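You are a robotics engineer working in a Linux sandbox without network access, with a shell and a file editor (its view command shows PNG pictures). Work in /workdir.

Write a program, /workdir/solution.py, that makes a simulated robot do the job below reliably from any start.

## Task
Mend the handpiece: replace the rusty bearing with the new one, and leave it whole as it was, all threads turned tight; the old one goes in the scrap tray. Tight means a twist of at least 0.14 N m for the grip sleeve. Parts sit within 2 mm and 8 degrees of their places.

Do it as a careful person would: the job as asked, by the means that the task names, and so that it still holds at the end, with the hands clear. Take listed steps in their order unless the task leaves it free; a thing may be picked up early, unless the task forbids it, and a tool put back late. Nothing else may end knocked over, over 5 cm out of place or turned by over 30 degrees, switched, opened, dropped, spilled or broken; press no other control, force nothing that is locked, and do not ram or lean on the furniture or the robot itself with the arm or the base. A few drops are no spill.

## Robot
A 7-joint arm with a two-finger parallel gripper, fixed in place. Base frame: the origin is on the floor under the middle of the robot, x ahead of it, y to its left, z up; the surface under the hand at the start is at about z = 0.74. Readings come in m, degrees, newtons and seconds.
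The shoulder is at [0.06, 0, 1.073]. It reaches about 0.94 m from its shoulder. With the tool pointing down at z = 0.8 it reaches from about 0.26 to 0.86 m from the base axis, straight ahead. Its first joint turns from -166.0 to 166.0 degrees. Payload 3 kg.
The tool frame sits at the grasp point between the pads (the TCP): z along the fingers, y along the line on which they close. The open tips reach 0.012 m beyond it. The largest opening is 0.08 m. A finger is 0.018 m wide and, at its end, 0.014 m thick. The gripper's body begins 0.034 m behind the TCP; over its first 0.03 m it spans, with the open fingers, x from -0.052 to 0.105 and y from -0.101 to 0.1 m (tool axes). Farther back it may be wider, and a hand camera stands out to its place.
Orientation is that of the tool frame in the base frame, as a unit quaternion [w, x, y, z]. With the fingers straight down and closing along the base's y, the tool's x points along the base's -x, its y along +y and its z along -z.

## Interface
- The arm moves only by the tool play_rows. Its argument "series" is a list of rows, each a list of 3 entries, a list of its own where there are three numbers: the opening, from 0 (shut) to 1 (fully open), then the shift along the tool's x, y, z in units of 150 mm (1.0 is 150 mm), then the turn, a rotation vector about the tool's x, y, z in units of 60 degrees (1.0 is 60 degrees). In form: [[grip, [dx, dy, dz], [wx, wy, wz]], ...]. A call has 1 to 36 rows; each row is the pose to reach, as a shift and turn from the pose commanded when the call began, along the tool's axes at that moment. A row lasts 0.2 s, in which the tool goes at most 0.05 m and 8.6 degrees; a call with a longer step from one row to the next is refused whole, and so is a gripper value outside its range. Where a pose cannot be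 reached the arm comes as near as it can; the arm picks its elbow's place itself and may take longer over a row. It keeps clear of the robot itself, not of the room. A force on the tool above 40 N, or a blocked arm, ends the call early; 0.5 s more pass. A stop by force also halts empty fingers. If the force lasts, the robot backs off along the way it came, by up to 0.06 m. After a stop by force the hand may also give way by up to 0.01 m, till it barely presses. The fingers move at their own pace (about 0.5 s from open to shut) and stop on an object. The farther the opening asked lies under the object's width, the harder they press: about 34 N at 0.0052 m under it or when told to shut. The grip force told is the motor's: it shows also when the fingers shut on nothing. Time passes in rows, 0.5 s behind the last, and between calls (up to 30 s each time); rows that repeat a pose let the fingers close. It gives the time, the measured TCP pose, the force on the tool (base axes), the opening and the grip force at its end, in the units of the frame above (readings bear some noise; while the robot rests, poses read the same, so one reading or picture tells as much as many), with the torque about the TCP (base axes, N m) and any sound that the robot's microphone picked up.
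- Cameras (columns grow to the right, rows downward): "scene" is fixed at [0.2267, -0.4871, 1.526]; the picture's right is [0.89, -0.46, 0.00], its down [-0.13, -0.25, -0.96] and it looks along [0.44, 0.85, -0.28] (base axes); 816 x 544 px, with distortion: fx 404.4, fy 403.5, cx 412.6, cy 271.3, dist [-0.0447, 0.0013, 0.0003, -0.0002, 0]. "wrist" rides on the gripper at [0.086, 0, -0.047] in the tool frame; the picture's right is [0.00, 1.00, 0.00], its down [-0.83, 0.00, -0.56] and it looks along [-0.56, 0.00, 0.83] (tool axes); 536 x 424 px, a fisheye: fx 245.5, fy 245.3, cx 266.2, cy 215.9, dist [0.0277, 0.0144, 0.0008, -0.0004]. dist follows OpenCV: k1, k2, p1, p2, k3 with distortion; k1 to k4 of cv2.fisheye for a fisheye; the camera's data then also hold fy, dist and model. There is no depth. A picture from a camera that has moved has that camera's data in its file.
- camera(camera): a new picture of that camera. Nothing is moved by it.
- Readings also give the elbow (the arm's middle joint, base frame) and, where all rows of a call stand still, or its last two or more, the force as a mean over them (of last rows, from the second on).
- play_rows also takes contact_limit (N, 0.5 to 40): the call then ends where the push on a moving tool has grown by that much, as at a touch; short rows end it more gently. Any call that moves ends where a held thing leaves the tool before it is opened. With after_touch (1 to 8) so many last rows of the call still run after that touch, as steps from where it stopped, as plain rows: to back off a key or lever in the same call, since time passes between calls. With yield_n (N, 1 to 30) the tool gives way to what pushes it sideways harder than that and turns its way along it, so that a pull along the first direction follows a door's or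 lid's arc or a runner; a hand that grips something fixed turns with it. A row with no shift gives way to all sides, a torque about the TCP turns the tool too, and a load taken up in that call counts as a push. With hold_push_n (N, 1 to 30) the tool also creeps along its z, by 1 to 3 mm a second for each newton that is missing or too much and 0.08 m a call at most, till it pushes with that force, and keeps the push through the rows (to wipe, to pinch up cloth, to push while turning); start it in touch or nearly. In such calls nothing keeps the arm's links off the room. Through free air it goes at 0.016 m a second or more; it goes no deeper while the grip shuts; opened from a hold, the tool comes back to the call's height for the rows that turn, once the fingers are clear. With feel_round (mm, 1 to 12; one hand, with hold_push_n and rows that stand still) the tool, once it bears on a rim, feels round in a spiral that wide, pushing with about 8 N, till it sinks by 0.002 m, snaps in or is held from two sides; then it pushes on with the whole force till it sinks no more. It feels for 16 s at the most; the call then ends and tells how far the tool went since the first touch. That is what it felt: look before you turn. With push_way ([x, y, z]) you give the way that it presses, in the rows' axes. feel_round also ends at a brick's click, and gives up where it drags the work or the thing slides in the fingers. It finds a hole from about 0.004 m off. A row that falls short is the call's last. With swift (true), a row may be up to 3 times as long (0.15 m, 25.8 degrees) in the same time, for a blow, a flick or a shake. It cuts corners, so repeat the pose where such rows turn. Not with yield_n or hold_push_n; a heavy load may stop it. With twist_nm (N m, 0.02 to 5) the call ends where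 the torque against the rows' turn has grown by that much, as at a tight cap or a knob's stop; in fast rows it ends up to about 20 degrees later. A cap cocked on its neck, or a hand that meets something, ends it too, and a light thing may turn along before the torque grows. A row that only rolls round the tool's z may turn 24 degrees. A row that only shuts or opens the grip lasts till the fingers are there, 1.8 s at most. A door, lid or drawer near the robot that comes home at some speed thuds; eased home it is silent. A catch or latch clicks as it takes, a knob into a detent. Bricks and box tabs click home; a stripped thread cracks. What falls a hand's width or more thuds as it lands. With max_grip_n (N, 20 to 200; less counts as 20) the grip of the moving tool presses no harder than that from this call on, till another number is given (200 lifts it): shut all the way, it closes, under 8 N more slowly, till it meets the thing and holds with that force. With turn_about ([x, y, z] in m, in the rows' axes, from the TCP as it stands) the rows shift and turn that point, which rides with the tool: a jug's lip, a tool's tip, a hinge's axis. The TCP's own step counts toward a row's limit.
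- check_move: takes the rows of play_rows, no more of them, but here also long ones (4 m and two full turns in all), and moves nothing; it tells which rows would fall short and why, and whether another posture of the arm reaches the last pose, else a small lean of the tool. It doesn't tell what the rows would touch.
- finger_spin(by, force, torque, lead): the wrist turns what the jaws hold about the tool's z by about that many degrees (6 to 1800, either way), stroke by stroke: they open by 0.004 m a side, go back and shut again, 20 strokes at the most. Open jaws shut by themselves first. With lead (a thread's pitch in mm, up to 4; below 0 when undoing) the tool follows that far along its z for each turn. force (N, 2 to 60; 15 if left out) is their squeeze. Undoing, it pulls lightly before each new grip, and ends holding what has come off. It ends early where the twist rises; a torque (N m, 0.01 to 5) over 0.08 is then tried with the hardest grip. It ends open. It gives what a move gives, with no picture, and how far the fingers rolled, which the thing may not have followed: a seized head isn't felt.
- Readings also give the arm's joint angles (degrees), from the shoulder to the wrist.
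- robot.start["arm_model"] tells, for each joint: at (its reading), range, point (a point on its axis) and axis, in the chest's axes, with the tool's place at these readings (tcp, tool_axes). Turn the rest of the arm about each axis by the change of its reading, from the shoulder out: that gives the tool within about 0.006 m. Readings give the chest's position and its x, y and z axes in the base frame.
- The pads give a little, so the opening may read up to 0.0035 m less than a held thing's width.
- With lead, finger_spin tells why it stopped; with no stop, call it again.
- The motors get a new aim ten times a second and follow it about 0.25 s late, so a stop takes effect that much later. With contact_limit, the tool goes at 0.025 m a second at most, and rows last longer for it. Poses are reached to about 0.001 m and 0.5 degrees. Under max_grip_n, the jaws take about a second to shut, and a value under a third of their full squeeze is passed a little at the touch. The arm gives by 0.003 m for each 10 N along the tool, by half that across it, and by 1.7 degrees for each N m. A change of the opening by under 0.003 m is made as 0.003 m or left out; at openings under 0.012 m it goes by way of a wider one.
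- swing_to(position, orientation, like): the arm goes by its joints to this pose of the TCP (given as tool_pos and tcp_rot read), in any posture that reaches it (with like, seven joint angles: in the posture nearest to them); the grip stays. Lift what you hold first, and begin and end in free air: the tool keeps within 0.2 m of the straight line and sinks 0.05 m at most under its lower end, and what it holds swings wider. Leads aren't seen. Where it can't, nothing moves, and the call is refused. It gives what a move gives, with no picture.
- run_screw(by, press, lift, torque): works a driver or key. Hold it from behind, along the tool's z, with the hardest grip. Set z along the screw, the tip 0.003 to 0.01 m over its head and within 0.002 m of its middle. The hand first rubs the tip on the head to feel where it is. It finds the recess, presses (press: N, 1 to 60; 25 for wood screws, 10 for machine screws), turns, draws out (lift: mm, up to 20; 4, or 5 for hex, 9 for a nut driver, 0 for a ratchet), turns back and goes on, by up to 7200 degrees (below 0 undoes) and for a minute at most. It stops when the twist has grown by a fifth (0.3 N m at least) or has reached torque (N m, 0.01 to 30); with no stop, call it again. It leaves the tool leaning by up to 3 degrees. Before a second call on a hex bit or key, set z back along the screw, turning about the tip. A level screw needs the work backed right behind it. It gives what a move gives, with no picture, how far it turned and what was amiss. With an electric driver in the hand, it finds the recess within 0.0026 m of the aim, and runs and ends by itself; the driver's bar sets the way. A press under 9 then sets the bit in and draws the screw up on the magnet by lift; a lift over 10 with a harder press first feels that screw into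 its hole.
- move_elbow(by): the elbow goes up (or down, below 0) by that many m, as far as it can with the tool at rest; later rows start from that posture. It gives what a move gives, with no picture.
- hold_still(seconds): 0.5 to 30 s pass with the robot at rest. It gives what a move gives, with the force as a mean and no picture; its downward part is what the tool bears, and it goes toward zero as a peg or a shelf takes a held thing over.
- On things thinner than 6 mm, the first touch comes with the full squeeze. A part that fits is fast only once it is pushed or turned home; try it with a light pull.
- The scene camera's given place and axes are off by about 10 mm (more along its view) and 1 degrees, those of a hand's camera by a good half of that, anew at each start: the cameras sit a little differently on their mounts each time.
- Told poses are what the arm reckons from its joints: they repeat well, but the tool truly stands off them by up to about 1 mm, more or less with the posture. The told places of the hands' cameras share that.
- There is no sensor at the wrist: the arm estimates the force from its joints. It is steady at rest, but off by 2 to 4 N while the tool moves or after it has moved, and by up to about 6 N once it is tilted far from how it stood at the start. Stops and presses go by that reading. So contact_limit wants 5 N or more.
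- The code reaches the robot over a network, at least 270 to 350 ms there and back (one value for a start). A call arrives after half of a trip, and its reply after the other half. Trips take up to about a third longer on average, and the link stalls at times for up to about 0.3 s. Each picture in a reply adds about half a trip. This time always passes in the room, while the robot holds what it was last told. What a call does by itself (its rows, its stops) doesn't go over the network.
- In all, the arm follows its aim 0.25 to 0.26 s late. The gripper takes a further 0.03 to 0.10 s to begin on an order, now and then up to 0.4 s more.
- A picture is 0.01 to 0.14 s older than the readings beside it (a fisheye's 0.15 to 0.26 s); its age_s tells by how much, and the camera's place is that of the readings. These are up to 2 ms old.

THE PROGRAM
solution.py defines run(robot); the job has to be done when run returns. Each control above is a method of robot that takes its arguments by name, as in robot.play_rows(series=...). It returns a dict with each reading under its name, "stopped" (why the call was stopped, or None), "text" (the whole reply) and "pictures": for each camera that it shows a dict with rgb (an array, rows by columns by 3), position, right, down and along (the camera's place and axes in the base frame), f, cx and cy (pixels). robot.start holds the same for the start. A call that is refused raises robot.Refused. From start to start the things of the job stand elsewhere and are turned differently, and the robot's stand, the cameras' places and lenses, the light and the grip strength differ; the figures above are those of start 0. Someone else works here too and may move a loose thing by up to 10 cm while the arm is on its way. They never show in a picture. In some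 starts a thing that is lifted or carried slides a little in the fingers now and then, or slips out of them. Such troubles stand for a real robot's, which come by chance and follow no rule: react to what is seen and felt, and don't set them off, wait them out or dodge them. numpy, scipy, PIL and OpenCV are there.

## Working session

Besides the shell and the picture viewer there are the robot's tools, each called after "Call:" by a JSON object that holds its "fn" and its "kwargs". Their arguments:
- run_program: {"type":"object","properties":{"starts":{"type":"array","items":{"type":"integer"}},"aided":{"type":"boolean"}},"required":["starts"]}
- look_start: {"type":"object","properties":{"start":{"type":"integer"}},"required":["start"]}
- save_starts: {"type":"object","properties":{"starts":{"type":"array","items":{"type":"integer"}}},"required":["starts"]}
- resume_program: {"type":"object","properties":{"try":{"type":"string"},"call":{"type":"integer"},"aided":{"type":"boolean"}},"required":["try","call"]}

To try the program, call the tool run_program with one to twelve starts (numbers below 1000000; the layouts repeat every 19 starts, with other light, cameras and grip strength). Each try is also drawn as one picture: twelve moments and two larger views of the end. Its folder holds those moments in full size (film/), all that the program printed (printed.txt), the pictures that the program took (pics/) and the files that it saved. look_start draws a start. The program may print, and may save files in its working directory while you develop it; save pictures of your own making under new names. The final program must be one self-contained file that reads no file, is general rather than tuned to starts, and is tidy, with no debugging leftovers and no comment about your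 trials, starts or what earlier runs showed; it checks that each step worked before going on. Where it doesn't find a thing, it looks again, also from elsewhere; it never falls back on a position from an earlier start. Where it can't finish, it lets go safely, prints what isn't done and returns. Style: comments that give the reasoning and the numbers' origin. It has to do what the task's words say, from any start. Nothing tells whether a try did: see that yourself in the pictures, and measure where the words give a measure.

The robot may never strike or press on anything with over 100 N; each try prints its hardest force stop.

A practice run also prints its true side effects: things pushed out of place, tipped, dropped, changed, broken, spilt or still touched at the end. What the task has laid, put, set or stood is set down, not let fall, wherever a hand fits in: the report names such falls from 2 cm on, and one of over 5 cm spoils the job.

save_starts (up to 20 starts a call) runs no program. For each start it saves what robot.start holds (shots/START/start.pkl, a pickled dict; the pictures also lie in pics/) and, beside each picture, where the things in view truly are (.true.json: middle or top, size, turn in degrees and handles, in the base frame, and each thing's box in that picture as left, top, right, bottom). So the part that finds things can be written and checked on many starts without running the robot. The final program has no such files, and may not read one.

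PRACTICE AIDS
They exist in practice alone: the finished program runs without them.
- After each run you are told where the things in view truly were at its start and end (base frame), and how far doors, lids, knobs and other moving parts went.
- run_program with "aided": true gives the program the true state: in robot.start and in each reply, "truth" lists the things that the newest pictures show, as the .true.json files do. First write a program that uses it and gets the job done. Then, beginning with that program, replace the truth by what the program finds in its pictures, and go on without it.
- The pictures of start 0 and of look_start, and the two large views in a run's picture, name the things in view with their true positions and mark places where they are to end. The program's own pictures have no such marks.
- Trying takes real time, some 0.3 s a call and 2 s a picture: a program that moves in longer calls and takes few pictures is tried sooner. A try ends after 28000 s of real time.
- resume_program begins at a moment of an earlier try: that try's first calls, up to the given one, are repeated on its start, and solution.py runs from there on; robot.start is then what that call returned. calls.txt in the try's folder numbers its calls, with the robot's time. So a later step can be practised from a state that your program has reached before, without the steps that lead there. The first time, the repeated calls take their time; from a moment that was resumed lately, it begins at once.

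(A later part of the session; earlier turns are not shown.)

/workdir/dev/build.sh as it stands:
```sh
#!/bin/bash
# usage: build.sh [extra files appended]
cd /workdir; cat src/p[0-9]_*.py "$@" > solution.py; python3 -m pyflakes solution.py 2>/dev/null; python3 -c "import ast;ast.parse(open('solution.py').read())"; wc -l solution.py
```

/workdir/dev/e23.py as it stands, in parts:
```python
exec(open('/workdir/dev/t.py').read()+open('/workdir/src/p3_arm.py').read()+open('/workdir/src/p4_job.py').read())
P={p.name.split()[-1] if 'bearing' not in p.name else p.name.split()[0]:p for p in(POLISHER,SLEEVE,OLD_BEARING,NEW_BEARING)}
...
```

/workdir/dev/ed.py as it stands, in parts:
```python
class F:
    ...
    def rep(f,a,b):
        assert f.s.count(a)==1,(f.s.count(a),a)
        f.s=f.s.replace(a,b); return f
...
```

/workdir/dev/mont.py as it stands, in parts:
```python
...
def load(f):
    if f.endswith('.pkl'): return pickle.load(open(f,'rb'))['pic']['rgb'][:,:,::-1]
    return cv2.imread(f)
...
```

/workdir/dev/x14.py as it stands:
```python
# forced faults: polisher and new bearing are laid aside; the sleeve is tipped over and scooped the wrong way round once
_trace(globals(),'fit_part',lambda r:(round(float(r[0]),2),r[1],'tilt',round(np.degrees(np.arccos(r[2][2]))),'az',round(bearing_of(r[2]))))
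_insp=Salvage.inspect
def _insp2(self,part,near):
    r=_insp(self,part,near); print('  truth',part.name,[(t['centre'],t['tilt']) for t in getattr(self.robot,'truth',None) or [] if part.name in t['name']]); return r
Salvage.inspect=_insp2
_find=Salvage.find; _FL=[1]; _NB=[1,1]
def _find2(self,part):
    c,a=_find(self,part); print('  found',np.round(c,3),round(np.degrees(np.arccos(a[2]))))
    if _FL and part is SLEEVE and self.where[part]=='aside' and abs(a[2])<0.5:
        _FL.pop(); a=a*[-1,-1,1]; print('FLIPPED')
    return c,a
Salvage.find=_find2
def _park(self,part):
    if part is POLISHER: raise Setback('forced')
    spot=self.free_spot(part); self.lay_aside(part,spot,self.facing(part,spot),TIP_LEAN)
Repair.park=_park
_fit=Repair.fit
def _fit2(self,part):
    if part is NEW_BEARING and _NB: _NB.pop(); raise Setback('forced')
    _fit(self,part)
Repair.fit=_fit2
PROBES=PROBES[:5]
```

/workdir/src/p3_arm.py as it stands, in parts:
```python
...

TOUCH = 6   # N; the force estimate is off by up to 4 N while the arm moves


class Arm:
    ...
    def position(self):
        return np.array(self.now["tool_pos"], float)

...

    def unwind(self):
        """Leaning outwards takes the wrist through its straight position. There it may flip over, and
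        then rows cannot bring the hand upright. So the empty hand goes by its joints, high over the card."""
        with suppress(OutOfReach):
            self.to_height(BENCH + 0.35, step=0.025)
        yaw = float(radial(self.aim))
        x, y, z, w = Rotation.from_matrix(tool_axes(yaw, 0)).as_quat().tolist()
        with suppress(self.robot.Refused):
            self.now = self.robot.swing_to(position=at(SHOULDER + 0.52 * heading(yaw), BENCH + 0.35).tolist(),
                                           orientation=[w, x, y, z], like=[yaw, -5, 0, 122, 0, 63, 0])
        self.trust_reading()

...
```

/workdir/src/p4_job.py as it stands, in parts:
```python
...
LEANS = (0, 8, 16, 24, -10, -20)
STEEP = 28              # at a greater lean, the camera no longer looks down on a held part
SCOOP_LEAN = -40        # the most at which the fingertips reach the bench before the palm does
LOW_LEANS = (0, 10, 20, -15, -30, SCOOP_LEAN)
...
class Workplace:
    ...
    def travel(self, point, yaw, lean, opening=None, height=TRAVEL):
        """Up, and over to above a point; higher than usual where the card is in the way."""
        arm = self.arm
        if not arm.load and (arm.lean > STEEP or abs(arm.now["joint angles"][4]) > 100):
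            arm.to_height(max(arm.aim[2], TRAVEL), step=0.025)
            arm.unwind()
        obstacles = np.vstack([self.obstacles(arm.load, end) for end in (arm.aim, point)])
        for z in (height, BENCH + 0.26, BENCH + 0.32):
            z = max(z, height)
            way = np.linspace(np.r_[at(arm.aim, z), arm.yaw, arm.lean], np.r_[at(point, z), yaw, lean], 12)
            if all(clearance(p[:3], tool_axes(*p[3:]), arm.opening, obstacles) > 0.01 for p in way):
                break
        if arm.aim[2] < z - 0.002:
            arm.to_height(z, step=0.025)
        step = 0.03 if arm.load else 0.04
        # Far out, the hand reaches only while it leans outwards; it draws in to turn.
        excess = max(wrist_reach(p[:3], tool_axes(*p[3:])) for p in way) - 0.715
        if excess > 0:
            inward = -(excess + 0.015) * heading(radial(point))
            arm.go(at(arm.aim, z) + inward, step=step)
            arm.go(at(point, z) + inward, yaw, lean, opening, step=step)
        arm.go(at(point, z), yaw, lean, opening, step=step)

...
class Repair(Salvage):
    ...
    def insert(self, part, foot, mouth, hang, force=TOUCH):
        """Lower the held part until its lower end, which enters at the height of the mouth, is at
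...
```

```bash
cd /workdir && grep -n "fell\|short\|swin" runs/069_start77/log.txt | head -60; wc -l runs/069_start77/log.txt; tail -150 runs/069_start77/log.txt | cut -c1-220
```

```text
231: 506.6 inspect/travel/unwind swin [0.4645, 0.3267, 1.0895] y39 l0 F [-0.6, 2.9, -0.1] T 0.17 w 0.0319 0.0 J3 2 J5 -0 J6 63   
465:1057.9 over_home/travel/unwind swin [0.3693, 0.4177, 1.09] y54 l0 F [1.5, 1.7, -0.4] T 0.04 w 0.0422 0.0 J3 3 J5 0 J6 63   
962 runs/069_start77/log.txt
1757.7 find/revisit/travel play [0.4917, 0.4004, 0.9592] y35 l0 F [0.4, -0.1, -1.5] T 0.2 w 0.0801 0.1 J3 -69 J5 39 J6 58   
   pic 159__find2-find-revisit 
1760.7 find/revisit/travel play [0.3443, 0.5513, 0.961] y59 l0 F [0.4, -0.6, -1.1] T 0.03 w 0.0801 0.0 J3 -61 J5 36 J6 59   
   pic 160__find2-find-revisit 
1763.0 find/revisit/travel play [0.4365, 0.4998, 0.9449] y45 l0 F [-0.2, 0.6, -1.9] T -0.09 w 0.0801 0.0 J3 -62 J5 40 J6 59   
   pic 161__find2-find-revisit 
1765.4 find/revisit/travel play [0.4366, 0.4994, 1.0394] y45 l0 F [-0.5, -2.0, -2.1] T 0.19 w 0.0801 0.2 J3 -69 J5 33 J6 68   
1768.1 find/revisit/travel play [0.5382, 0.2062, 1.0389] y24 l0 F [0.4, 0.7, -2.9] T -0.03 w 0.0801 0.1 J3 -99 J5 25 J6 60   
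   pic 162__find2-find-revisit 
     > track board True [  0.318   0.614 314.954] [  0.3218   0.6159 314.4822] 1.0
     > track holder True [  0.5614   0.3614 322.2539] [  0.563    0.3613 321.8299] 1.0
     > track tray True [  0.6362   0.4319 136.8067] [  0.6381   0.4312 136.5492] 0.81
1771.3 find/revisit/travel play [0.3451, 0.3489, 1.0392] y51 l0 F [1.3, -0.5, -0.9] T 0.07 w 0.0801 0.1 J3 -117 J5 33 J6 63   
1772.6 bring/let_go play [0.3456, 0.3486, 1.0393] y51 l0 F [1.4, -0.6, -0.9] T 0.06 w 0.0801 0.2 J3 -118 J5 33 J6 63   
     > stance polisher [0.4306 0.5004 0.9052] [ 0.   44.77  0.  ]
1775.0 whereabouts/over_home/travel play [0.4301, 0.5005, 0.9406] y45 l0 F [-0.1, -1.4, -2.4] T 0.05 w 0.0343 0.2 J3 -62 J5 41 J6 59   
   pic 163_bring-whereabouts 
     > is_home ['polisher'] False
     > stance polisher [0.3414 0.5959 0.7812] [0.4  4.77 0.  ]
1778.4 whereabouts/approach/travel play [0.3407, 0.5962, 0.9411] y5 l0 F [-1.3, 0.5, -2.4] T -0.05 w 0.0343 0.1 J3 -64 J5 47 J6 65   
   pic 164_bring-whereabouts-approach 
     > track tray True [  0.6381   0.4312 136.5492] [  0.6351   0.4317 136.5721] 0.59
     > track holder True [  0.563    0.3613 321.8299] [  0.561    0.3611 322.1613] 0.93
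     > track board True [  0.3218   0.6159 314.4822] [  0.3179   0.6138 314.9101] 1.0
1780.8 bring/whereabouts/approach play [0.3367, 0.5941, 0.8269] y5 l0 F [0.3, 1.0, -0.2] T 0.28 w 0.0343 0.0 J3 -55 J5 56 J6 56   
   pic 165_bring-whereabouts-approach 
     > is_seated ['polisher'] False
     > whereabouts ['polisher'] astray
1784.3 find/revisit/travel play [0.3376, 0.5933, 1.0407] y5 l0 F [0.5, -1.1, -1.1] T 0.02 w 0.0343 0.2 J3 -71 J5 41 J6 74   
1786.7 find/revisit/travel play [0.4132, 0.4735, 1.0392] y45 l0 F [-0.8, 0.2, 0.2] T 0.06 w 0.0801 0.0 J3 -74 J5 29 J6 65   
   pic 166__find2-find-revisit 
     > track tray True [  0.6351   0.4317 136.5721] [  0.6369   0.432  136.6339] 1.0
1789.8 find/revisit/travel play [0.4361, 0.5003, 0.97] y-260 l0 F [-0.5, 0.4, -0.8] T 0.2 w 0.0801 0.0 J3 -55 J5 30 J6 58   
   pic 167__find2-find-revisit 
1794.2 find/revisit/travel play [0.4354, 0.4992, 0.97] y-11 l0 F [0.5, 1.4, -2.8] T -0.01 w 0.0801 0.0 J3 -71 J5 47 J6 66   
   pic 168__find2-find-revisit 
1797.1 find/revisit/travel play [0.4916, 0.4001, 0.9591] y34 l0 F [1.1, -0.7, -2.2] T -0.01 w 0.0801 0.1 J3 -68 J5 39 J6 58   
   pic 169__find2-find-revisit 
1800.0 find/revisit/travel play [0.3443, 0.5513, 0.9607] y60 l0 F [0.5, 1.9, -2.8] T -0.11 w 0.0801 0.1 J3 -61 J5 36 J6 59   
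   pic 170__find2-find-revisit 
1802.2 find/revisit/travel play [0.4359, 0.4998, 0.9442] y45 l0 F [-0.5, 1.0, -2.5] T 0.12 w 0.0801 0.0 J3 -62 J5 40 J6 60   
   pic 171__find2-find-revisit 
1804.6 find/revisit/travel play [0.4363, 0.4995, 1.0391] y45 l0 F [-0.2, -0.6, -3.3] T -0.13 w 0.0801 0.1 J3 -69 J5 33 J6 69   
1807.3 find/revisit/travel play [0.5383, 0.2067, 1.0386] y24 l0 F [0.8, -0.4, -2.7] T 0.06 w 0.0801 0.0 J3 -98 J5 25 J6 61   
   pic 172__find2-find-revisit 
1810.4 find/revisit/travel play [0.346, 0.3485, 1.0399] y51 l0 F [0.1, -0.3, -0.3] T 0.04 w 0.0801 0.0 J3 -117 J5 33 J6 63   
1811.7 bring/let_go play [0.3461, 0.3485, 1.0398] y51 l0 F [0.1, -0.3, -0.3] T 0.03 w 0.0801 0.1 J3 -117 J5 33 J6 63   
     > stance polisher [0.4306 0.5004 0.9052] [ 0.   44.77  0.  ]
1814.1 whereabouts/over_home/travel play [0.4298, 0.5008, 0.9399] y45 l0 F [-1.0, -0.6, -2.6] T 0.21 w 0.0341 0.0 J3 -62 J5 41 J6 59   
   pic 173_bring-whereabouts 
     > is_home ['polisher'] False
     > stance polisher [0.3382 0.5935 0.7812] [0.4  4.77 0.  ]
1817.3 whereabouts/approach/travel play [0.337, 0.5939, 0.9408] y5 l0 F [-1.5, -1.5, -2.3] T -0.07 w 0.0341 0.0 J3 -64 J5 48 J6 65   
   pic 174_bring-whereabouts-approach 
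1819.8 bring/whereabouts/approach play [0.336, 0.5935, 0.8261] y5 l0 F [-0.8, 0.3, 0.0] T 0.04 w 0.0341 0.0 J3 -56 J5 56 J6 57   
   pic 175_bring-whereabouts-approach 
     > is_seated ['polisher'] False
     > whereabouts ['polisher'] astray
1823.1 find/revisit/travel play [0.3374, 0.5936, 1.0401] y5 l0 F [-0.2, 0.8, -1.6] T 0.06 w 0.0341 0.0 J3 -71 J5 42 J6 75   
1825.4 find/revisit/travel play [0.4129, 0.4738, 1.0391] y45 l0 F [0.2, 1.6, -1.5] T 0.13 w 0.0801 0.0 J3 -75 J5 30 J6 66   
   pic 176__find2-find-revisit 
     > track tray True [  0.6353   0.4315 137.6182] [  0.6368   0.432  136.797 ] 1.0
1828.5 find/revisit/travel play [0.4366, 0.5, 0.969] y-261 l0 F [-1.9, 1.6, -0.9] T 0.16 w 0.0801 0.1 J3 -54 J5 29 J6 58   
   pic 177__find2-find-revisit 
1833.0 find/revisit/travel play [0.4358, 0.4993, 0.9696] y-11 l0 F [0.7, -0.5, -1.4] T 0.12 w 0.0801 0.0 J3 -72 J5 47 J6 67   
   pic 178__find2-find-revisit 
1835.8 find/revisit/travel play [0.4918, 0.4003, 0.9595] y34 l0 F [0.7, 0.4, -0.9] T -0.1 w 0.0801 0.1 J3 -69 J5 39 J6 58   
   pic 179__find2-find-revisit 
1838.6 find/revisit/travel play [0.3437, 0.5516, 0.9611] y59 l0 F [0.0, 0.3, -0.4] T 0.19 w 0.0801 0.0 J3 -61 J5 36 J6 59   
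   pic 180__find2-find-revisit 
1840.8 find/revisit/travel play [0.4361, 0.5, 0.9446] y45 l0 F [-1.5, 0.9, -0.8] T 0.08 w 0.0801 0.0 J3 -62 J5 40 J6 60   
   pic 181__find2-find-revisit 
1843.2 find/revisit/travel play [0.4364, 0.4995, 1.0399] y45 l0 F [0.2, -0.4, -3.8] T -0.09 w 0.0801 0.0 J3 -69 J5 33 J6 69   
1846.0 find/revisit/travel play [0.5382, 0.2067, 1.0387] y24 l0 F [1.1, 1.8, -2.3] T -0.07 w 0.0801 0.1 J3 -98 J5 25 J6 61   
   pic 182__find2-find-revisit 
1849.2 find/revisit/travel play [0.344, 0.3492, 1.0399] y51 l0 F [0.9, 0.2, -0.9] T 0.05 w 0.0801 0.1 J3 -118 J5 33 J6 63   
1850.5 bring/let_go play [0.3443, 0.3491, 1.0399] y51 l0 F [0.8, 0.3, -0.9] T 0.04 w 0.0801 0.1 J3 -118 J5 33 J6 63   
     > stance polisher [0.4306 0.5004 0.9052] [ 0.   44.77  0.  ]
1852.8 whereabouts/over_home/travel play [0.4315, 0.5003, 0.9397] y45 l0 F [-0.5, 0.3, -0.5] T 0.0 w 0.0341 0.1 J3 -62 J5 41 J6 59   
   pic 183_bring-whereabouts 
     > is_home ['polisher'] False
     > stance polisher [0.3383 0.594  0.7812] [0.4  4.77 0.  ]
1856.2 whereabouts/approach/travel play [0.3384, 0.5944, 0.9402] y5 l0 F [1.1, -1.2, -1.0] T 0.21 w 0.0341 0.0 J3 -64 J5 48 J6 65   
   pic 184_bring-whereabouts-approach 
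1858.5 bring/whereabouts/approach play [0.337, 0.5931, 0.8261] y5 l0 F [1.2, 2.0, -1.0] T 0.05 w 0.0341 0.0 J3 -55 J5 56 J6 56   
   pic 185_bring-whereabouts-approach 
     > is_seated ['polisher'] False
     > whereabouts ['polisher'] astray
1862.0 find/revisit/travel play [0.338, 0.5935, 1.0401] y5 l0 F [0.2, -0.2, -1.9] T 0.3 w 0.0341 0.0 J3 -71 J5 41 J6 75   
1864.2 find/revisit/travel play [0.4127, 0.4734, 1.0395] y45 l0 F [0.4, 1.7, -1.6] T -0.04 w 0.0801 0.0 J3 -75 J5 30 J6 66   
   pic 186__find2-find-revisit 
     > track tray True [  0.635    0.4316 137.4168] [  0.6364   0.432  136.7498] 0.98
1867.3 find/revisit/travel play [0.4364, 0.4994, 0.9693] y-261 l0 F [-0.3, -0.7, -0.4] T 0.12 w 0.0801 0.0 J3 -54 J5 29 J6 58   
   pic 187__find2-find-revisit 
1871.8 find/revisit/travel play [0.4356, 0.5, 0.9691] y-11 l0 F [1.3, 1.2, -2.0] T 0.22 w 0.0801 0.0 J3 -71 J5 47 J6 66   
   pic 188__find2-find-revisit 
1874.7 find/revisit/travel play [0.4915, 0.3997, 0.9602] y34 l0 F [1.0, 1.6, -1.6] T -0.09 w 0.0801 0.0 J3 -68 J5 38 J6 58   
   pic 189__find2-find-revisit 
1877.5 find/revisit/travel play [0.3441, 0.552, 0.96] y59 l0 F [1.7, -1.3, -2.4] T 0.11 w 0.0801 0.1 J3 -60 J5 35 J6 59   
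   pic 190__find2-find-revisit 
1879.9 find/revisit/travel play [0.4365, 0.5003, 0.9446] y45 l0 F [1.0, 1.3, -2.5] T 0.07 w 0.0801 0.2 J3 -62 J5 40 J6 60   
   pic 191__find2-find-revisit 
1882.4 find/revisit/travel play [0.4363, 0.5, 1.0398] y45 l0 F [0.1, 1.7, -2.2] T 0.09 w 0.0801 0.1 J3 -69 J5 33 J6 69   
1885.1 find/revisit/travel play [0.5376, 0.2067, 1.0395] y24 l0 F [0.3, -0.3, -2.4] T 0.16 w 0.0801 0.1 J3 -98 J5 25 J6 61   
   pic 192__find2-find-revisit 
1888.3 find/revisit/travel play [0.3442, 0.3497, 1.0398] y51 l0 F [0.5, 0.7, -1.7] T 0.13 w 0.0801 0.1 J3 -118 J5 32 J6 63   
1889.6 bring/let_go play [0.3444, 0.3496, 1.0398] y51 l0 F [0.5, 0.7, -1.7] T 0.14 w 0.0801 0.0 J3 -118 J5 32 J6 63   
     > stance polisher [0.4306 0.5004 0.9052] [ 0.   44.77  0.  ]
1892.0 whereabouts/over_home/travel play [0.4298, 0.5011, 0.9397] y45 l0 F [1.4, 0.1, -2.7] T 0.0 w 0.0339 0.0 J3 -61 J5 40 J6 59   
   pic 193_bring-whereabouts 
     > is_home ['polisher'] False
     > stance polisher [0.3383 0.5942 0.7812] [0.4  4.77 0.  ]
1895.2 whereabouts/approach/travel play [0.3365, 0.5942, 0.9411] y5 l0 F [-0.1, -0.3, -2.1] T -0.09 w 0.0339 0.0 J3 -64 J5 47 J6 65   
   pic 194_bring-whereabouts-approach 
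1897.6 bring/whereabouts/approach play [0.3365, 0.594, 0.8259] y5 l0 F [-1.0, 2.0, 0.4] T -0.03 w 0.0339 0.1 J3 -54 J5 55 J6 56   
   pic 195_bring-whereabouts-approach 
     > is_seated ['polisher'] False
     > whereabouts ['polisher'] astray
1901.0 find/revisit/travel play [0.337, 0.5935, 1.0399] y5 l0 F [1.0, 0.9, -2.7] T -0.03 w 0.0339 0.1 J3 -70 J5 41 J6 74   
1903.2 find/revisit/travel play [0.4131, 0.4734, 1.0394] y45 l0 F [0.1, 2.5, -1.3] T -0.03 w 0.0792 0.0 J3 -74 J5 30 J6 65   
   pic 196__find2-find-revisit 
1906.3 find/revisit/travel play [0.4357, 0.5005, 0.9696] y-260 l0 F [-0.7, -1.9, -0.4] T 0.07 w 0.0792 0.1 J3 -54 J5 29 J6 58   
   pic 197__find2-find-revisit 
1910.7 find/revisit/travel play [0.4352, 0.5002, 0.97] y-10 l0 F [0.5, 0.8, -0.7] T 0.04 w 0.0792 0.0 J3 -71 J5 46 J6 66   
   pic 198__find2-find-revisit 
1913.6 find/revisit/travel play [0.4919, 0.4003, 0.9596] y35 l0 F [-0.3, 2.1, -1.4] T 0.04 w 0.0792 0.1 J3 -68 J5 39 J6 58   
   pic 199__find2-find-revisit 
1916.5 find/revisit/travel play [0.3438, 0.5519, 0.9608] y59 l0 F [1.5, -1.3, -1.5] T 0.02 w 0.0792 0.0 J3 -61 J5 36 J6 59   
   pic 200__find2-find-revisit 
1918.8 find/revisit/travel play [0.4364, 0.5002, 0.9443] y45 l0 F [1.1, 0.5, -2.2] T 0.06 w 0.0792 0.0 J3 -62 J5 40 J6 59   
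   pic 201__find2-find-revisit 
1921.2 find/revisit/travel play [0.4363, 0.4998, 1.0395] y45 l0 F [1.5, 0.4, -2.4] T 0.07 w 0.0792 0.1 J3 -69 J5 33 J6 69   
1924.0 find/revisit/travel play [0.5391, 0.2071, 1.0389] y24 l0 F [-0.8, 0.2, -0.3] T 0.21 w 0.0792 0.0 J3 -98 J5 24 J6 60   
   pic 202__find2-find-revisit 
1927.2 find/revisit/travel play [0.3459, 0.3484, 1.0404] y51 l0 F [2.3, -0.3, -2.1] T 0.18 w 0.0792 0.1 J3 -117 J5 32 J6 63   
1928.4 bring/let_go play [0.3464, 0.3482, 1.0404] y51 l0 F [2.3, -0.3, -2.2] T 0.19 w 0.0792 0.0 J3 -118 J5 32 J6 63   
     > stance polisher [0.4306 0.5004 0.9052] [ 0.   44.77  0.  ]
1930.8 whereabouts/over_home/travel play [0.4307, 0.501, 0.9395] y45 l0 F [0.7, 0.4, -1.0] T 0.11 w 0.0341 0.0 J3 -62 J5 42 J6 59   
   pic 203_bring-whereabouts 
     > is_home ['polisher'] False
     > stance polisher [0.3384 0.5934 0.7812] [0.4  4.77 0.  ]
1934.3 whereabouts/approach/travel play [0.3371, 0.5936, 0.9401] y5 l0 F [-0.7, -0.6, 0.3] T 0.1 w 0.0341 0.1 J3 -65 J5 48 J6 66   
   pic 204_bring-whereabouts-approach 
1936.7 bring/whereabouts/approach play [0.3363, 0.5945, 0.8266] y5 l0 F [-1.0, 0.0, -2.0] T 0.07 w 0.0341 0.1 J3 -56 J5 56 J6 57   
   pic 205_bring-whereabouts-approach 
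     > is_seated ['polisher'] False
     > whereabouts ['polisher'] astray
1938.5 withdraw/let_go play [0.3366, 0.5945, 0.8267] y5 l0 F [-0.9, 0.0, -2.0] T 0.06 w 0.0341 0.1 J3 -56 J5 56 J6 57   
1940.5 withdraw play [0.3378, 0.5939, 1.0203] y5 l0 F [1.6, -0.1, -1.4] T 0.02 w 0.0341 0.1 J3 -70 J5 43 J6 73   
mount [  1.6  -5.2 -13.9 -11.5   8.9  -2.3] home [ 0.43061552  0.50040195 44.77131442] {'board': array([  0.31809415,   0.61403044, 314.86774418]), 'holder': array([  0.56096259,   0.3609288 , 322.16837038]), 'tray': arr
```

```bash
cd /workdir && awk '/J3/{for(i=1;i<=NF;i++) if($i=="J3"){j=$(i+1)}; if (j<-25 && !s){s=NR}} END{print s}' runs/069_start77/log.txt; grep -n "J3" runs/069_start77/log.txt | awk '{for(i=1;i<=NF;i++) if($i=="J3"){j=$(i+1)}; if ((j-p>12)||(p-j>12)) print; p=j}' | cut -c1-170 | head -50; for d in runs/059_start* runs/069_*; do echo $d $(grep -o "J3 [-0-9]* J5 [-0-9]*" $d/log.txt | awk 'BEGIN{a=999;b=-999;c=999;d=-999}{if($2<a)a=$2; if($2>b)b=$2; if($4<c)c=$4; if($4>d)d=$4}END{print "J3",a,b,"J5",c,d}'); done; python3 - <<'E'
import pickle
s=pickle.load(open('/workdir/shots/0/start.pkl','rb'))
print([ (j['range']) for j in s['arm_model']['joints']] if 'joints' in s['arm_model'] else s['arm_model'])
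E
```

```text
170
5:  11.7 survey/calibrate play [0.4355, 0.4997, 0.9697] y-11 l0 F [-0.1, 0.9, -0.9] T 0.01 w 0.0801 0.1 J3 -11 J5 5 J6 53   
19:  33.9 survey/calibrate/travel play [0.1183, 0.5163, 1.0399] y84 l0 F [0.7, -0.2, -0.2] T -0.15 w 0.0801 0.0 J3 12 J5 1 J6 56   
26:  41.3 take_off/over_home/travel play [0.4314, 0.5008, 0.9401] y45 l0 F [-1.7, 0.0, -1.4] T -0.07 w 0.0341 0.1 J3 -5 J5 3 J6 49   
51: 151.0 take_off/unscrew/spin fing [0.4302, 0.5005, 0.8585] y-85 l0 F [0.0, 1.3, -0.1] T 0.09 w 0.0409 0.0 J3 50 J5 -43 J6 50   ['fingers rolled: -950.0']
59: 183.1 _park/lay_aside/travel play [0.4309, 0.3798, 0.9467] y-223 l33 F [0.6, 1.5, 0.1] T -0.07 w 0.0253 34.2 J3 37 J5 -48 J6 60   
60: 186.6 _park/lay_aside/travel play [0.4318, 0.3007, 0.9405] y45 l55 F [-3.0, -0.7, -2.7] T 0.38 w 0.0253 34.3 J3 22 J5 -11 J6 109   
108: 260.8 let_go/lay_aside/travel play [0.2306, 0.4988, 0.9402] y45 l0 F [-0.2, 3.3, -0.3] T 0.04 w 0.0158 34.9 J3 34 J5 -7 J6 42   
125: 311.1 find/_insp2/inspect play [0.2305, 0.5007, 0.8302] y-169 l0 F [-0.3, 1.3, 1.1] T 0.17 w 0.0796 0.0 J3 40 J5 -34 J6 33 12  
129: 315.6 rescue/seize/travel play [0.2308, 0.5002, 0.9402] y-168 l0 F [-0.1, 1.3, -1.4] T -0.02 w 0.0796 0.1 J3 54 J5 -14 J6 44   
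130: 320.5 rescue/seize/travel play [0.2301, 0.4992, 0.9398] y44 l0 F [0.4, 2.4, -0.2] T 0.07 w 0.0284 0.0 J3 37 J5 -8 J6 42   
136: 337.8 fit/over_home/travel play [0.2296, 0.499, 0.9403] y44 l0 F [-1.3, 0.9, -0.6] T -0.13 w 0.0156 33.8 J3 36 J5 -8 J6 42   
170: 417.2 take/rescue/travel play [0.5589, 0.4002, 0.9398] y39 l56 F [0.3, 0.3, 0.2] T 0.09 w 0.026 34.0 J3 -29 J5 164 J6 13   
172: 419.7 fit/over_home/travel play [0.4304, 0.5, 0.9406] y45 l56 F [-1.5, 1.1, 1.8] T 0.02 w 0.026 34.2 J3 -57 J5 163 J6 12   
222: 484.6 let_go/lay_aside/travel play [0.4308, 0.3005, 0.9397] y45 l40 F [-1.2, 2.2, 1.8] T -0.12 w 0.026 33.9 J3 -91 J5 123 J6 10   
223: 487.1 bring/let_go/lay_aside play [0.4307, 0.3, 0.8096] y45 l40 F [-0.7, 1.1, 1.0] T -0.11 w 0.026 34.1 J3 -61 J5 144 J6 34   
229: 499.5 _insp2/inspect/travel play [0.4312, 0.3001, 0.9402] y45 l40 F [1.0, 2.4, 0.1] T -0.08 w 0.0319 0.1 J3 -91 J5 124 J6 9   
230: 504.4 inspect/travel/unwind play [0.4308, 0.3001, 1.0896] y45 l40 F [0.2, 0.9, 0.3] T 0.1 w 0.0319 0.1 J3 22 J5 46 J6 13   
231: 506.6 inspect/travel/unwind swin [0.4645, 0.3267, 1.0895] y39 l0 F [-0.6, 2.9, -0.1] T 0.17 w 0.0319 0.0 J3 2 J5 -0 J6 63   
249: 557.7 rescue/seize/sink play [0.4312, 0.3019, 0.7971] y39 l18 F [0.5, 2.3, 1.4] T 0.04 w 0.0378 0.0 J3 -2 J5 -11 J6 -10 8  
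254: 565.8 rescue/lay_aside/travel play [0.4307, 0.3012, 0.9403] y39 l18 F [-0.4, 1.6, -2.4] T 0.15 w 0.0266 34.2 J3 15 J5 5 J6 14   
277: 626.5 rescue/seize/travel play [0.434, 0.2979, 0.9395] y-138 l40 F [0.6, 1.5, 0.6] T 0.06 w 0.0374 0.0 J3 102 J5 -38 J6 -27   
278: 629.9 rescue/seize/sink play [0.434, 0.2978, 0.8932] y-138 l40 F [1.2, 2.7, 1.1] T 0.04 w 0.0374 0.0 J3 163 J5 -15 J6 -33 8  
282: 637.8 whereabouts/over_home/travel play [0.4314, 0.457, 0.9393] y83 l9 F [-1.2, 0.5, -1.1] T 0.04 w 0.0422 0.0 J3 97 J5 57 J6 80   
293: 649.1 find/revisit/travel play [0.3001, 0.6333, 1.0395] y5 l0 F [-0.3, -1.2, -1.9] T 0.15 w 0.0422 0.0 J3 91 J5 65 J6 91   
297: 654.4 find/revisit/travel play [0.4369, 0.4994, 0.9702] y-261 l0 F [-0.5, 0.3, 0.6] T 0.07 w 0.0801 0.1 J3 100 J5 57 J6 74   
318: 702.5 find/_insp2/inspect play [0.4377, 0.3008, 0.8302] y-22 l0 F [-1.4, -0.7, 1.1] T 0.0 w 0.0801 0.1 J3 121 J5 52 J6 37 12  
320: 705.1 _insp2/inspect/travel play [0.437, 0.301, 0.9404] y-22 l0 F [-0.9, 1.8, -1.9] T -0.02 w 0.0801 0.1 J3 92 J5 34 J6 47   
322: 714.2 find/_insp2/inspect play [0.4376, 0.3012, 0.83] y68 l1 F [0.2, 1.7, 0.0] T -0.01 w 0.0801 0.0 J3 130 J5 40 J6 30 12  
324: 716.9 _insp2/inspect/travel play [0.4374, 0.3014, 0.9398] y68 l0 F [-0.5, 2.0, -1.9] T -0.04 w 0.0801 0.2 J3 96 J5 6 J6 40   
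326: 726.1 find/_insp2/inspect play [0.4383, 0.3012, 0.8302] y-202 l0 F [1.8, 1.1, 0.0] T -0.01 w 0.0801 0.1 J3 132 J5 38 J6 30 12  
331: 735.5 rescue/seize/travel play [0.4377, 0.3011, 0.9402] y-202 l0 F [0.1, 2.2, -0.7] T -0.05 w 0.0801 0.0 J3 101 J5 3 J6 40   
333: 747.6 rescue/seize/sink play [0.4376, 0.3003, 0.7973] y42 l0 F [2.1, 2.7, 0.4] T 0.11 w 0.0372 0.1 J3 132 J5 51 J6 31 8  
338: 756.8 rescue/lay_aside/travel play [0.4375, 0.3015, 0.9404] y42 l0 F [-0.1, 2.0, -2.1] T -0.03 w 0.0253 34.1 J3 92 J5 23 J6 43   
341: 765.8 take/rescue/lay_aside play [0.4303, 0.2998, 0.8094] y-135 l0 F [-0.5, 1.5, 0.9] T 0.07 w 0.0253 33.7 J3 58 J5 -60 J6 38   
346: 781.0 _insp2/inspect/travel play [0.4299, 0.3003, 0.94] y-135 l0 F [-1.0, 1.1, -1.0] T -0.08 w 0.0312 0.1 J3 90 J5 -41 J6 50   
349: 794.6 find/_insp2/inspect play [0.431, 0.3005, 0.8295] y-21 l0 F [0.7, 0.1, 1.3] T 0.17 w 0.0794 0.1 J3 132 J5 38 J6 29 12  
351: 797.2 _insp2/inspect/travel play [0.4303, 0.3006, 0.9402] y-21 l0 F [-1.5, -0.2, -0.9] T -0.21 w 0.0794 0.0 J3 103 J5 -3 J6 40   
353: 806.2 find/_insp2/inspect play [0.4308, 0.3002, 0.8301] y69 l0 F [-0.7, 1.4, 0.5] T 0.1 w 0.0794 0.1 J3 50 J5 -40 J6 30 12  
355: 808.8 _insp2/inspect/travel play [0.4311, 0.3006, 0.9403] y69 l0 F [0.9, -0.1, -2.2] T -0.07 w 0.0794 0.1 J3 93 J5 -11 J6 40   
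357: 817.8 find/_insp2/inspect play [0.4307, 0.3004, 0.8298] y-201 l0 F [-2.4, 1.3, 1.8] T -0.03 w 0.0794 0.1 J3 61 J5 -54 J6 38 12  
362: 822.9 rescue/seize/travel play [0.4304, 0.3004, 0.9397] y-201 l0 F [1.7, 0.7, -2.4] T 0.07 w 0.0794 0.1 J3 90 J5 -38 J6 48   
363: 827.1 rescue/seize/travel play [0.4351, 0.3042, 0.9404] y44 l40 F [-0.7, 1.2, -1.5] T 0.16 w 0.0372 0.1 J3 50 J5 -20 J6 95   
387: 867.0 find/revisit/travel play [0.4358, 0.4996, 0.9698] y-11 l0 F [-0.5, 1.6, -2.0] T 0.15 w 0.0801 0.0 J3 39 J5 -18 J6 55   
400: 884.9 find/revisit/travel play [0.118, 0.5164, 1.0406] y84 l0 F [-0.6, 1.9, 0.0] T 0.11 w 0.0801 0.0 J3 73 J5 12 J6 57   
406: 903.9 find/_insp2/inspect play [0.4101, 0.2792, 0.8296] y-21 l0 F [0.7, 2.2, 0.6] T 0.01 w 0.0801 0.2 J3 50 J5 -36 J6 26 12  
408: 906.5 _insp2/inspect/travel play [0.41, 0.2788, 0.9401] y-21 l0 F [0.3, 0.6, 1.1] T -0.03 w 0.0801 0.1 J3 70 J5 20 J6 41   
409: 910.0 _insp2/inspect/travel play [0.4099, 0.2789, 0.9403] y69 l0 F [0.0, 0.9, -1.8] T 0.25 w 0.0801 0.0 J3 54 J5 11 J6 39   
412: 918.2 _insp2/inspect/travel play [0.4101, 0.2793, 0.9399] y69 l0 F [0.2, 2.2, -2.1] T -0.11 w 0.0801 0.0 J3 58 J5 12 J6 39   
413: 921.7 _insp2/inspect/travel play [0.4105, 0.2792, 0.9396] y-201 l0 F [0.5, 0.9, -1.3] T 0.02 w 0.0801 0.0 J3 45 J5 8 J6 39   
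420: 940.6 rescue/seize/travel play [0.4095, 0.2787, 0.9398] y44 l0 F [-0.1, 0.9, -1.6] T 0.04 w 0.0381 0.0 J3 66 J5 17 J6 40   
runs/059_start70 J3 999 -999 J5 999 -999
runs/059_start71 J3 999 -999 J5 999 -999
runs/059_start72 J3 999 -999 J5 999 -999
runs/059_start73 J3 999 -999 J5 999 -999
runs/059_start74 J3 999 -999 J5 999 -999
runs/059_start75 J3 999 -999 J5 999 -999
runs/059_start76 J3 999 -999 J5 999 -999
runs/059_start77 J3 999 -999 J5 999 -999
runs/059_start78 J3 999 -999 J5 999 -999
runs/059_start79 J3 999 -999 J5 999 -999
runs/059_start80 J3 999 -999 J5 999 -999
runs/059_start81 J3 999 -999 J5 999 -999
runs/069_start72 J3 -54 106 J5 -149 50
runs/069_start75 J3 -47 89 J5 -147 74
runs/069_start77 J3 -118 163 J5 -163 164
runs/069_start80 J3 -69 50 J5 -156 164
{'at': [72.06, -5.55, 0.51, 122.26, 0.04, 63.29, 72.53], 'range': [[-164.0, 164.0], [-99.0, 99.0], [-164.0, 164.0], [6.0, 174.0], [-164.0, 164.0], [-33.0, 179.0], [-209.0, 119.0]], 'point': [[0.06, 0.0, 0.0], [0.06, 0.0, 0.0], [0.0506, -0.0291, 0.3145], [0.0752, 0.0493, 0.3225], [0.1892, 0.4119, 0.2236], [0.1892, 0.4119, 0.2236], [0.2156, 0.4958, 0.1166]], 'axis': [[0.0, 0.0, 1.0], [-0.9514, 0.308, 0.0], [-0.0298, -0.092, 0.9953], [-0.9541, 0.2996, -0.0009], [0.268, 0.8521, -0.4495], [-0.954, 0.2999, -0.0003], [0.0002, -0.0002, -1.0]], 'slides': [False, False, False, False, False, False, False], 'tcp': [0.2156, 0.4958, 0.0166], 'tool_axes': [[-1.0, -0.0003, -0.0002], [-0.0003, 1.0, -0.0002], [0.0002, -0.0002, -1.0]]}
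```

```bash
cd /workdir && python3 - <<'E'
import sys; sys.path.insert(0,'dev')
from ed import F
with F('p3_arm.py') as f:
    f.rep('''    def unwind(self):
        """Leaning outwards takes the wrist through its straight position. There it may flip over, and
        then rows cannot bring the hand upright. So the empty hand goes by its joints, high over the card."""
''','''    def is_contorted(self):
        """Rows leave the posture to the arm. Over many turns its elbow drifts outwards, and when the
        hand leans far outwards its wrist may flip over. From there, rows fall short of plain poses."""
        joints = self.now["joint angles"]
        return self.lean > STEEP or abs(joints[2]) > 65 or abs(joints[4]) > 100

    def unwind(self):
        """Go back to the posture of the start by the joints, high over the card."""
''')
    f.rep('''TOUCH = 6   # N; the force estimate is off by up to 4 N while the arm moves
''','''TOUCH = 6   # N; the force estimate is off by up to 4 N while the arm moves
STEEP = 28  # at a greater lean, the camera no longer looks down on a held part
''')
with F('p4_job.py') as f:
    f.rep('''STEEP = 28              # at a greater lean, the camera no longer looks down on a held part
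''','')
    f.rep('''        if not arm.load and (arm.lean > STEEP or abs(arm.now["joint angles"][4]) > 100):
''','''        if not arm.load and arm.is_contorted():
''')
E
dev/build.sh dev/debug.py dev/x14.py; awk 'length>110' src/*.py
```

```text
1729 solution.py
```

Call:
{"fn": "run_program", "kwargs": {"starts": [77,70,73,78], "aided": true}}

```text
start 77: the program ran to its end; ended at 904 s after 292 calls; force stops 0; side effects: none; picture: runs/070_start77/film.png
truly, at the start (base frame, m): new bearing middle [0.541, 0.376, 0.765], turned -38.0 degrees; grip sleeve middle [0.43, 0.501, 0.853], turned -45.0 degrees; rubber polisher middle [0.43, 0.501, 0.892], turned -45.0 degrees; scrap tray top [0.634, 0.432, 0.744], turned -43.0 degrees
truly, at the end (base frame, m): grip sleeve middle [0.43, 0.501, 0.853], turned 29.0 degrees; rubber polisher middle [0.43, 0.501, 0.892], turned 135.0 degrees; rusty bearing middle [0.633, 0.433, 0.747], turned -45.0 degrees; scrap tray top [0.634, 0.432, 0.744], turned -43.0 degrees; parts board middle [0.317, 0.614, 0.754], turned -45.0 degrees; leaflet middle [0.602, 0.688, 0.873], turned -44.0 degrees; bearing holder middle [0.56, 0.362, 0.753], turned -38.0 degrees; scrap tray middle [0.634, 0.432, 0.751], turned -43.0 degrees
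polisher: forced
polisher: forced
new bearing: forced
new bearing: forced
  truth new bearing [([0.227, 0.501, 0.743], 0)]
  found [0.228 0.501 0.744] 178
  truth grip sleeve [([0.44, 0.31, 0.753], 96)]
  found [0.44  0.31  0.753] 96
FLIPPED
grip sleeve: the grip sleeve slipped out of the fingers
  truth grip sleeve [([0.413, 0.298, 0.753], 96)]
  found [0.413 0.298 0.753] 96
  truth grip sleeve [([0.432, 0.299, 0.753], 96)]
  found [0.432 0.299 0.753] 96
  truth polisher [([0.275, 0.325, 0.757], 180)]
  found [0.276 0.325 0.745] 179
  truth polisher [([0.318, 0.36, 0.75], 90)]
  found [0.305 0.361 0.75 ] 91
The handpiece is mended.

start 70: the program ran to its end; ended at 1354 s after 466 calls; force stops 0; side effects: none; picture: runs/070_start70/film.png
truly, at the start (base frame, m): new bearing middle [0.562, -0.079, 0.765], turned -74.0 degrees; grip sleeve middle [0.608, 0.0, 0.853], turned -90.0 degrees; rubber polisher middle [0.608, 0.0, 0.892], turned -90.0 degrees; scrap tray top [0.705, -0.028, 0.744], turned -105.0 degrees; bearing holder middle [0.569, -0.102, 0.753], turned -74.0 degrees
truly, at the end (base frame, m): grip sleeve middle [0.608, 0.0, 0.853], turned 42.0 degrees; rubber polisher middle [0.608, 0.0, 0.892], turned 90.0 degrees; rusty bearing middle [0.705, -0.029, 0.747], turned 90.0 degrees; scrap tray top [0.705, -0.028, 0.744], turned -105.0 degrees; scrap tray middle [0.705, -0.028, 0.751], turned -105.0 degrees; bearing holder middle [0.569, -0.102, 0.753], turned -74.0 degrees; parts board middle [0.608, 0.16, 0.754], turned -90.0 degrees; leaflet middle [0.926, -0.051, 0.873], turned -94.0 degrees
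polisher: forced
polisher: forced
grip sleeve: the grip sleeve slipped out of the fingers
new bearing: forced
new bearing: forced
  truth new bearing []
  found [ 0.668 -0.219  0.743] 179
new bearing: the fingers did not close on the new bearing
  truth new bearing []
  found [ 0.587 -0.224  0.744] 3
new bearing: the new bearing slipped out of the fingers
  truth new bearing []
  found [ 0.587 -0.224  0.744] 1
  truth grip sleeve []
  found [ 0.468 -0.123  0.753] 96
FLIPPED
grip sleeve: the arm fell short of a pose
  truth grip sleeve []
  found [ 0.468 -0.123  0.753] 96
  truth grip sleeve []
  found [ 0.448 -0.12   0.753] 96
  truth polisher []
  found [0.398 0.1   0.744] 179
polisher: the arm fell short of a pose
  truth polisher [([0.453, 0.1, 0.757], 180)]
  found [0.453 0.1   0.744] 179
  truth polisher []
  found [0.448 0.1   0.745] 179
  truth polisher [([0.455, 0.101, 0.75], 90)]
  found [0.443 0.1   0.75 ] 90
The handpiece is mended.

start 73: the program ran to its end; ended at 1451 s after 511 calls; force stops 0; side effects: none; picture: runs/070_start73/film.png
truly, at the start (base frame, m): new bearing middle [0.53, 0.475, 0.765], turned -38.0 degrees; grip sleeve middle [0.501, 0.571, 0.853], turned -45.0 degrees; rubber polisher middle [0.501, 0.571, 0.892], turned -45.0 degrees; scrap tray top [0.631, 0.532, 0.744], turned -55.0 degrees
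truly, at the end (base frame, m): grip sleeve middle [0.501, 0.571, 0.853], turned 103.0 degrees; rubber polisher middle [0.501, 0.571, 0.892], turned -166.0 degrees; rusty bearing middle [0.63, 0.533, 0.747], turned -65.0 degrees; scrap tray top [0.631, 0.532, 0.744], turned -55.0 degrees; bearing holder middle [0.549, 0.46, 0.753], turned -38.0 degrees; scrap tray middle [0.631, 0.532, 0.751], turned -55.0 degrees; parts board middle [0.388, 0.684, 0.754], turned -45.0 degrees; leaflet middle [0.663, 0.802, 0.873], turned -42.0 degrees
polisher: forced
polisher: forced
new bearing: forced
new bearing: forced
  truth new bearing [([0.48, 0.35, 0.743], 0)]
  found [0.48  0.35  0.743] 179
new bearing: the fingers did not close on the new bearing
  truth new bearing [([0.506, 0.424, 0.743], 0)]
  found [0.506 0.423 0.744] 2
  truth grip sleeve [([0.316, 0.578, 0.753], 96)]
  found [0.316 0.577 0.753] 96
FLIPPED
grip sleeve: it would not go into its place
grip sleeve: it would not go into its place
  truth grip sleeve [([0.3, 0.569, 0.768], 180)]
  found [0.301 0.569 0.769] 180
  truth grip sleeve [([0.309, 0.564, 0.753], 96)]
  found [0.309 0.563 0.753] 96
  truth polisher [([0.381, 0.431, 0.758], 0)]
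  found [0.381 0.44  0.754] 179
polisher: the fingers did not close on the polisher
  truth polisher [([0.346, 0.465, 0.757], 180)]
  found [0.346 0.464 0.746] 180
  truth polisher [([0.381, 0.432, 0.757], 180)]
  found [0.381 0.431 0.746] 179
  truth polisher [([0.383, 0.438, 0.75], 90)]
  found [0.379 0.425 0.751] 90
polisher: the arm fell short of a pose
  truth polisher [([0.383, 0.438, 0.75], 90)]
  found [0.379 0.424 0.751] 90
  truth polisher [([0.377, 0.419, 0.75], 90)]
  found [0.381 0.431 0.75 ] 91
The handpiece is mended.

start 78: the program ran to its end; ended at 1309 s after 455 calls; force stops 0; side effects: none; picture: runs/070_start78/film.png
truly, at the start (base frame, m): new bearing middle [0.76, -0.108, 0.765], turned -85.0 degrees; grip sleeve middle [0.808, 0.05, 0.853], turned -90.0 degrees; rubber polisher middle [0.808, 0.05, 0.892], turned -90.0 degrees; scrap tray top [0.91, -0.041, 0.744], turned -94.0 degrees
truly, at the end (base frame, m): grip sleeve middle [0.808, 0.05, 0.854], turned 108.0 degrees; rubber polisher middle [0.808, 0.05, 0.892], turned -1.0 degrees; rusty bearing middle [0.903, -0.041, 0.747], turned 80.0 degrees; scrap tray top [0.91, -0.041, 0.744], turned -94.0 degrees; scrap tray middle [0.91, -0.041, 0.751], turned -94.0 degrees; parts board middle [0.808, 0.21, 0.754], turned -90.0 degrees; bearing holder middle [0.762, -0.131, 0.753], turned -85.0 degrees; leaflet middle [1.114, -0.007, 0.873], turned -83.0 degrees
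polisher: forced
polisher: forced
new bearing: forced
new bearing: forced
  truth new bearing [([0.628, -0.069, 0.743], 0)]
  found [ 0.629 -0.069  0.743] 0
  truth grip sleeve [([0.668, 0.176, 0.753], 96)]
  found [0.669 0.177 0.753] 96
FLIPPED
grip sleeve: it would not go into its place
grip sleeve: it would not go into its place
  truth grip sleeve [([0.669, 0.191, 0.768], 180)]
  found [0.67  0.192 0.769] 180
  truth grip sleeve [([0.67, 0.188, 0.753], 96)]
  found [0.671 0.189 0.753] 96
  truth polisher [([0.677, 0.05, 0.757], 180)]
  found [0.678 0.051 0.745] 178
  truth polisher [([0.632, 0.044, 0.75], 90)]
  found [0.627 0.056 0.75 ] 90
polisher: the arm fell short of a pose
polisher: the arm fell short of a pose
  truth polisher [([0.674, 0.115, 0.757], 180)]
polisher: it was not found
  truth polisher [([0.674, 0.115, 0.757], 180)]
  found [0.675 0.116 0.744] 179
  truth polisher [([0.627, 0.05, 0.757], 180)]
  found [0.629 0.052 0.744] 179
  truth polisher [([0.63, 0.043, 0.75], 90)]
  found [0.624 0.055 0.75 ] 92
The handpiece is mended.
```

```bash
cd /workdir && dev/build.sh && awk 'length>110' solution.py && cp solution.py dev/final_071.py && rm -rf dev/src_071 && cp -r src dev/src_071 && grep -n "truth\|pickle\|open(" solution.py; echo ok
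```

```text
1649 solution.py
ok
```

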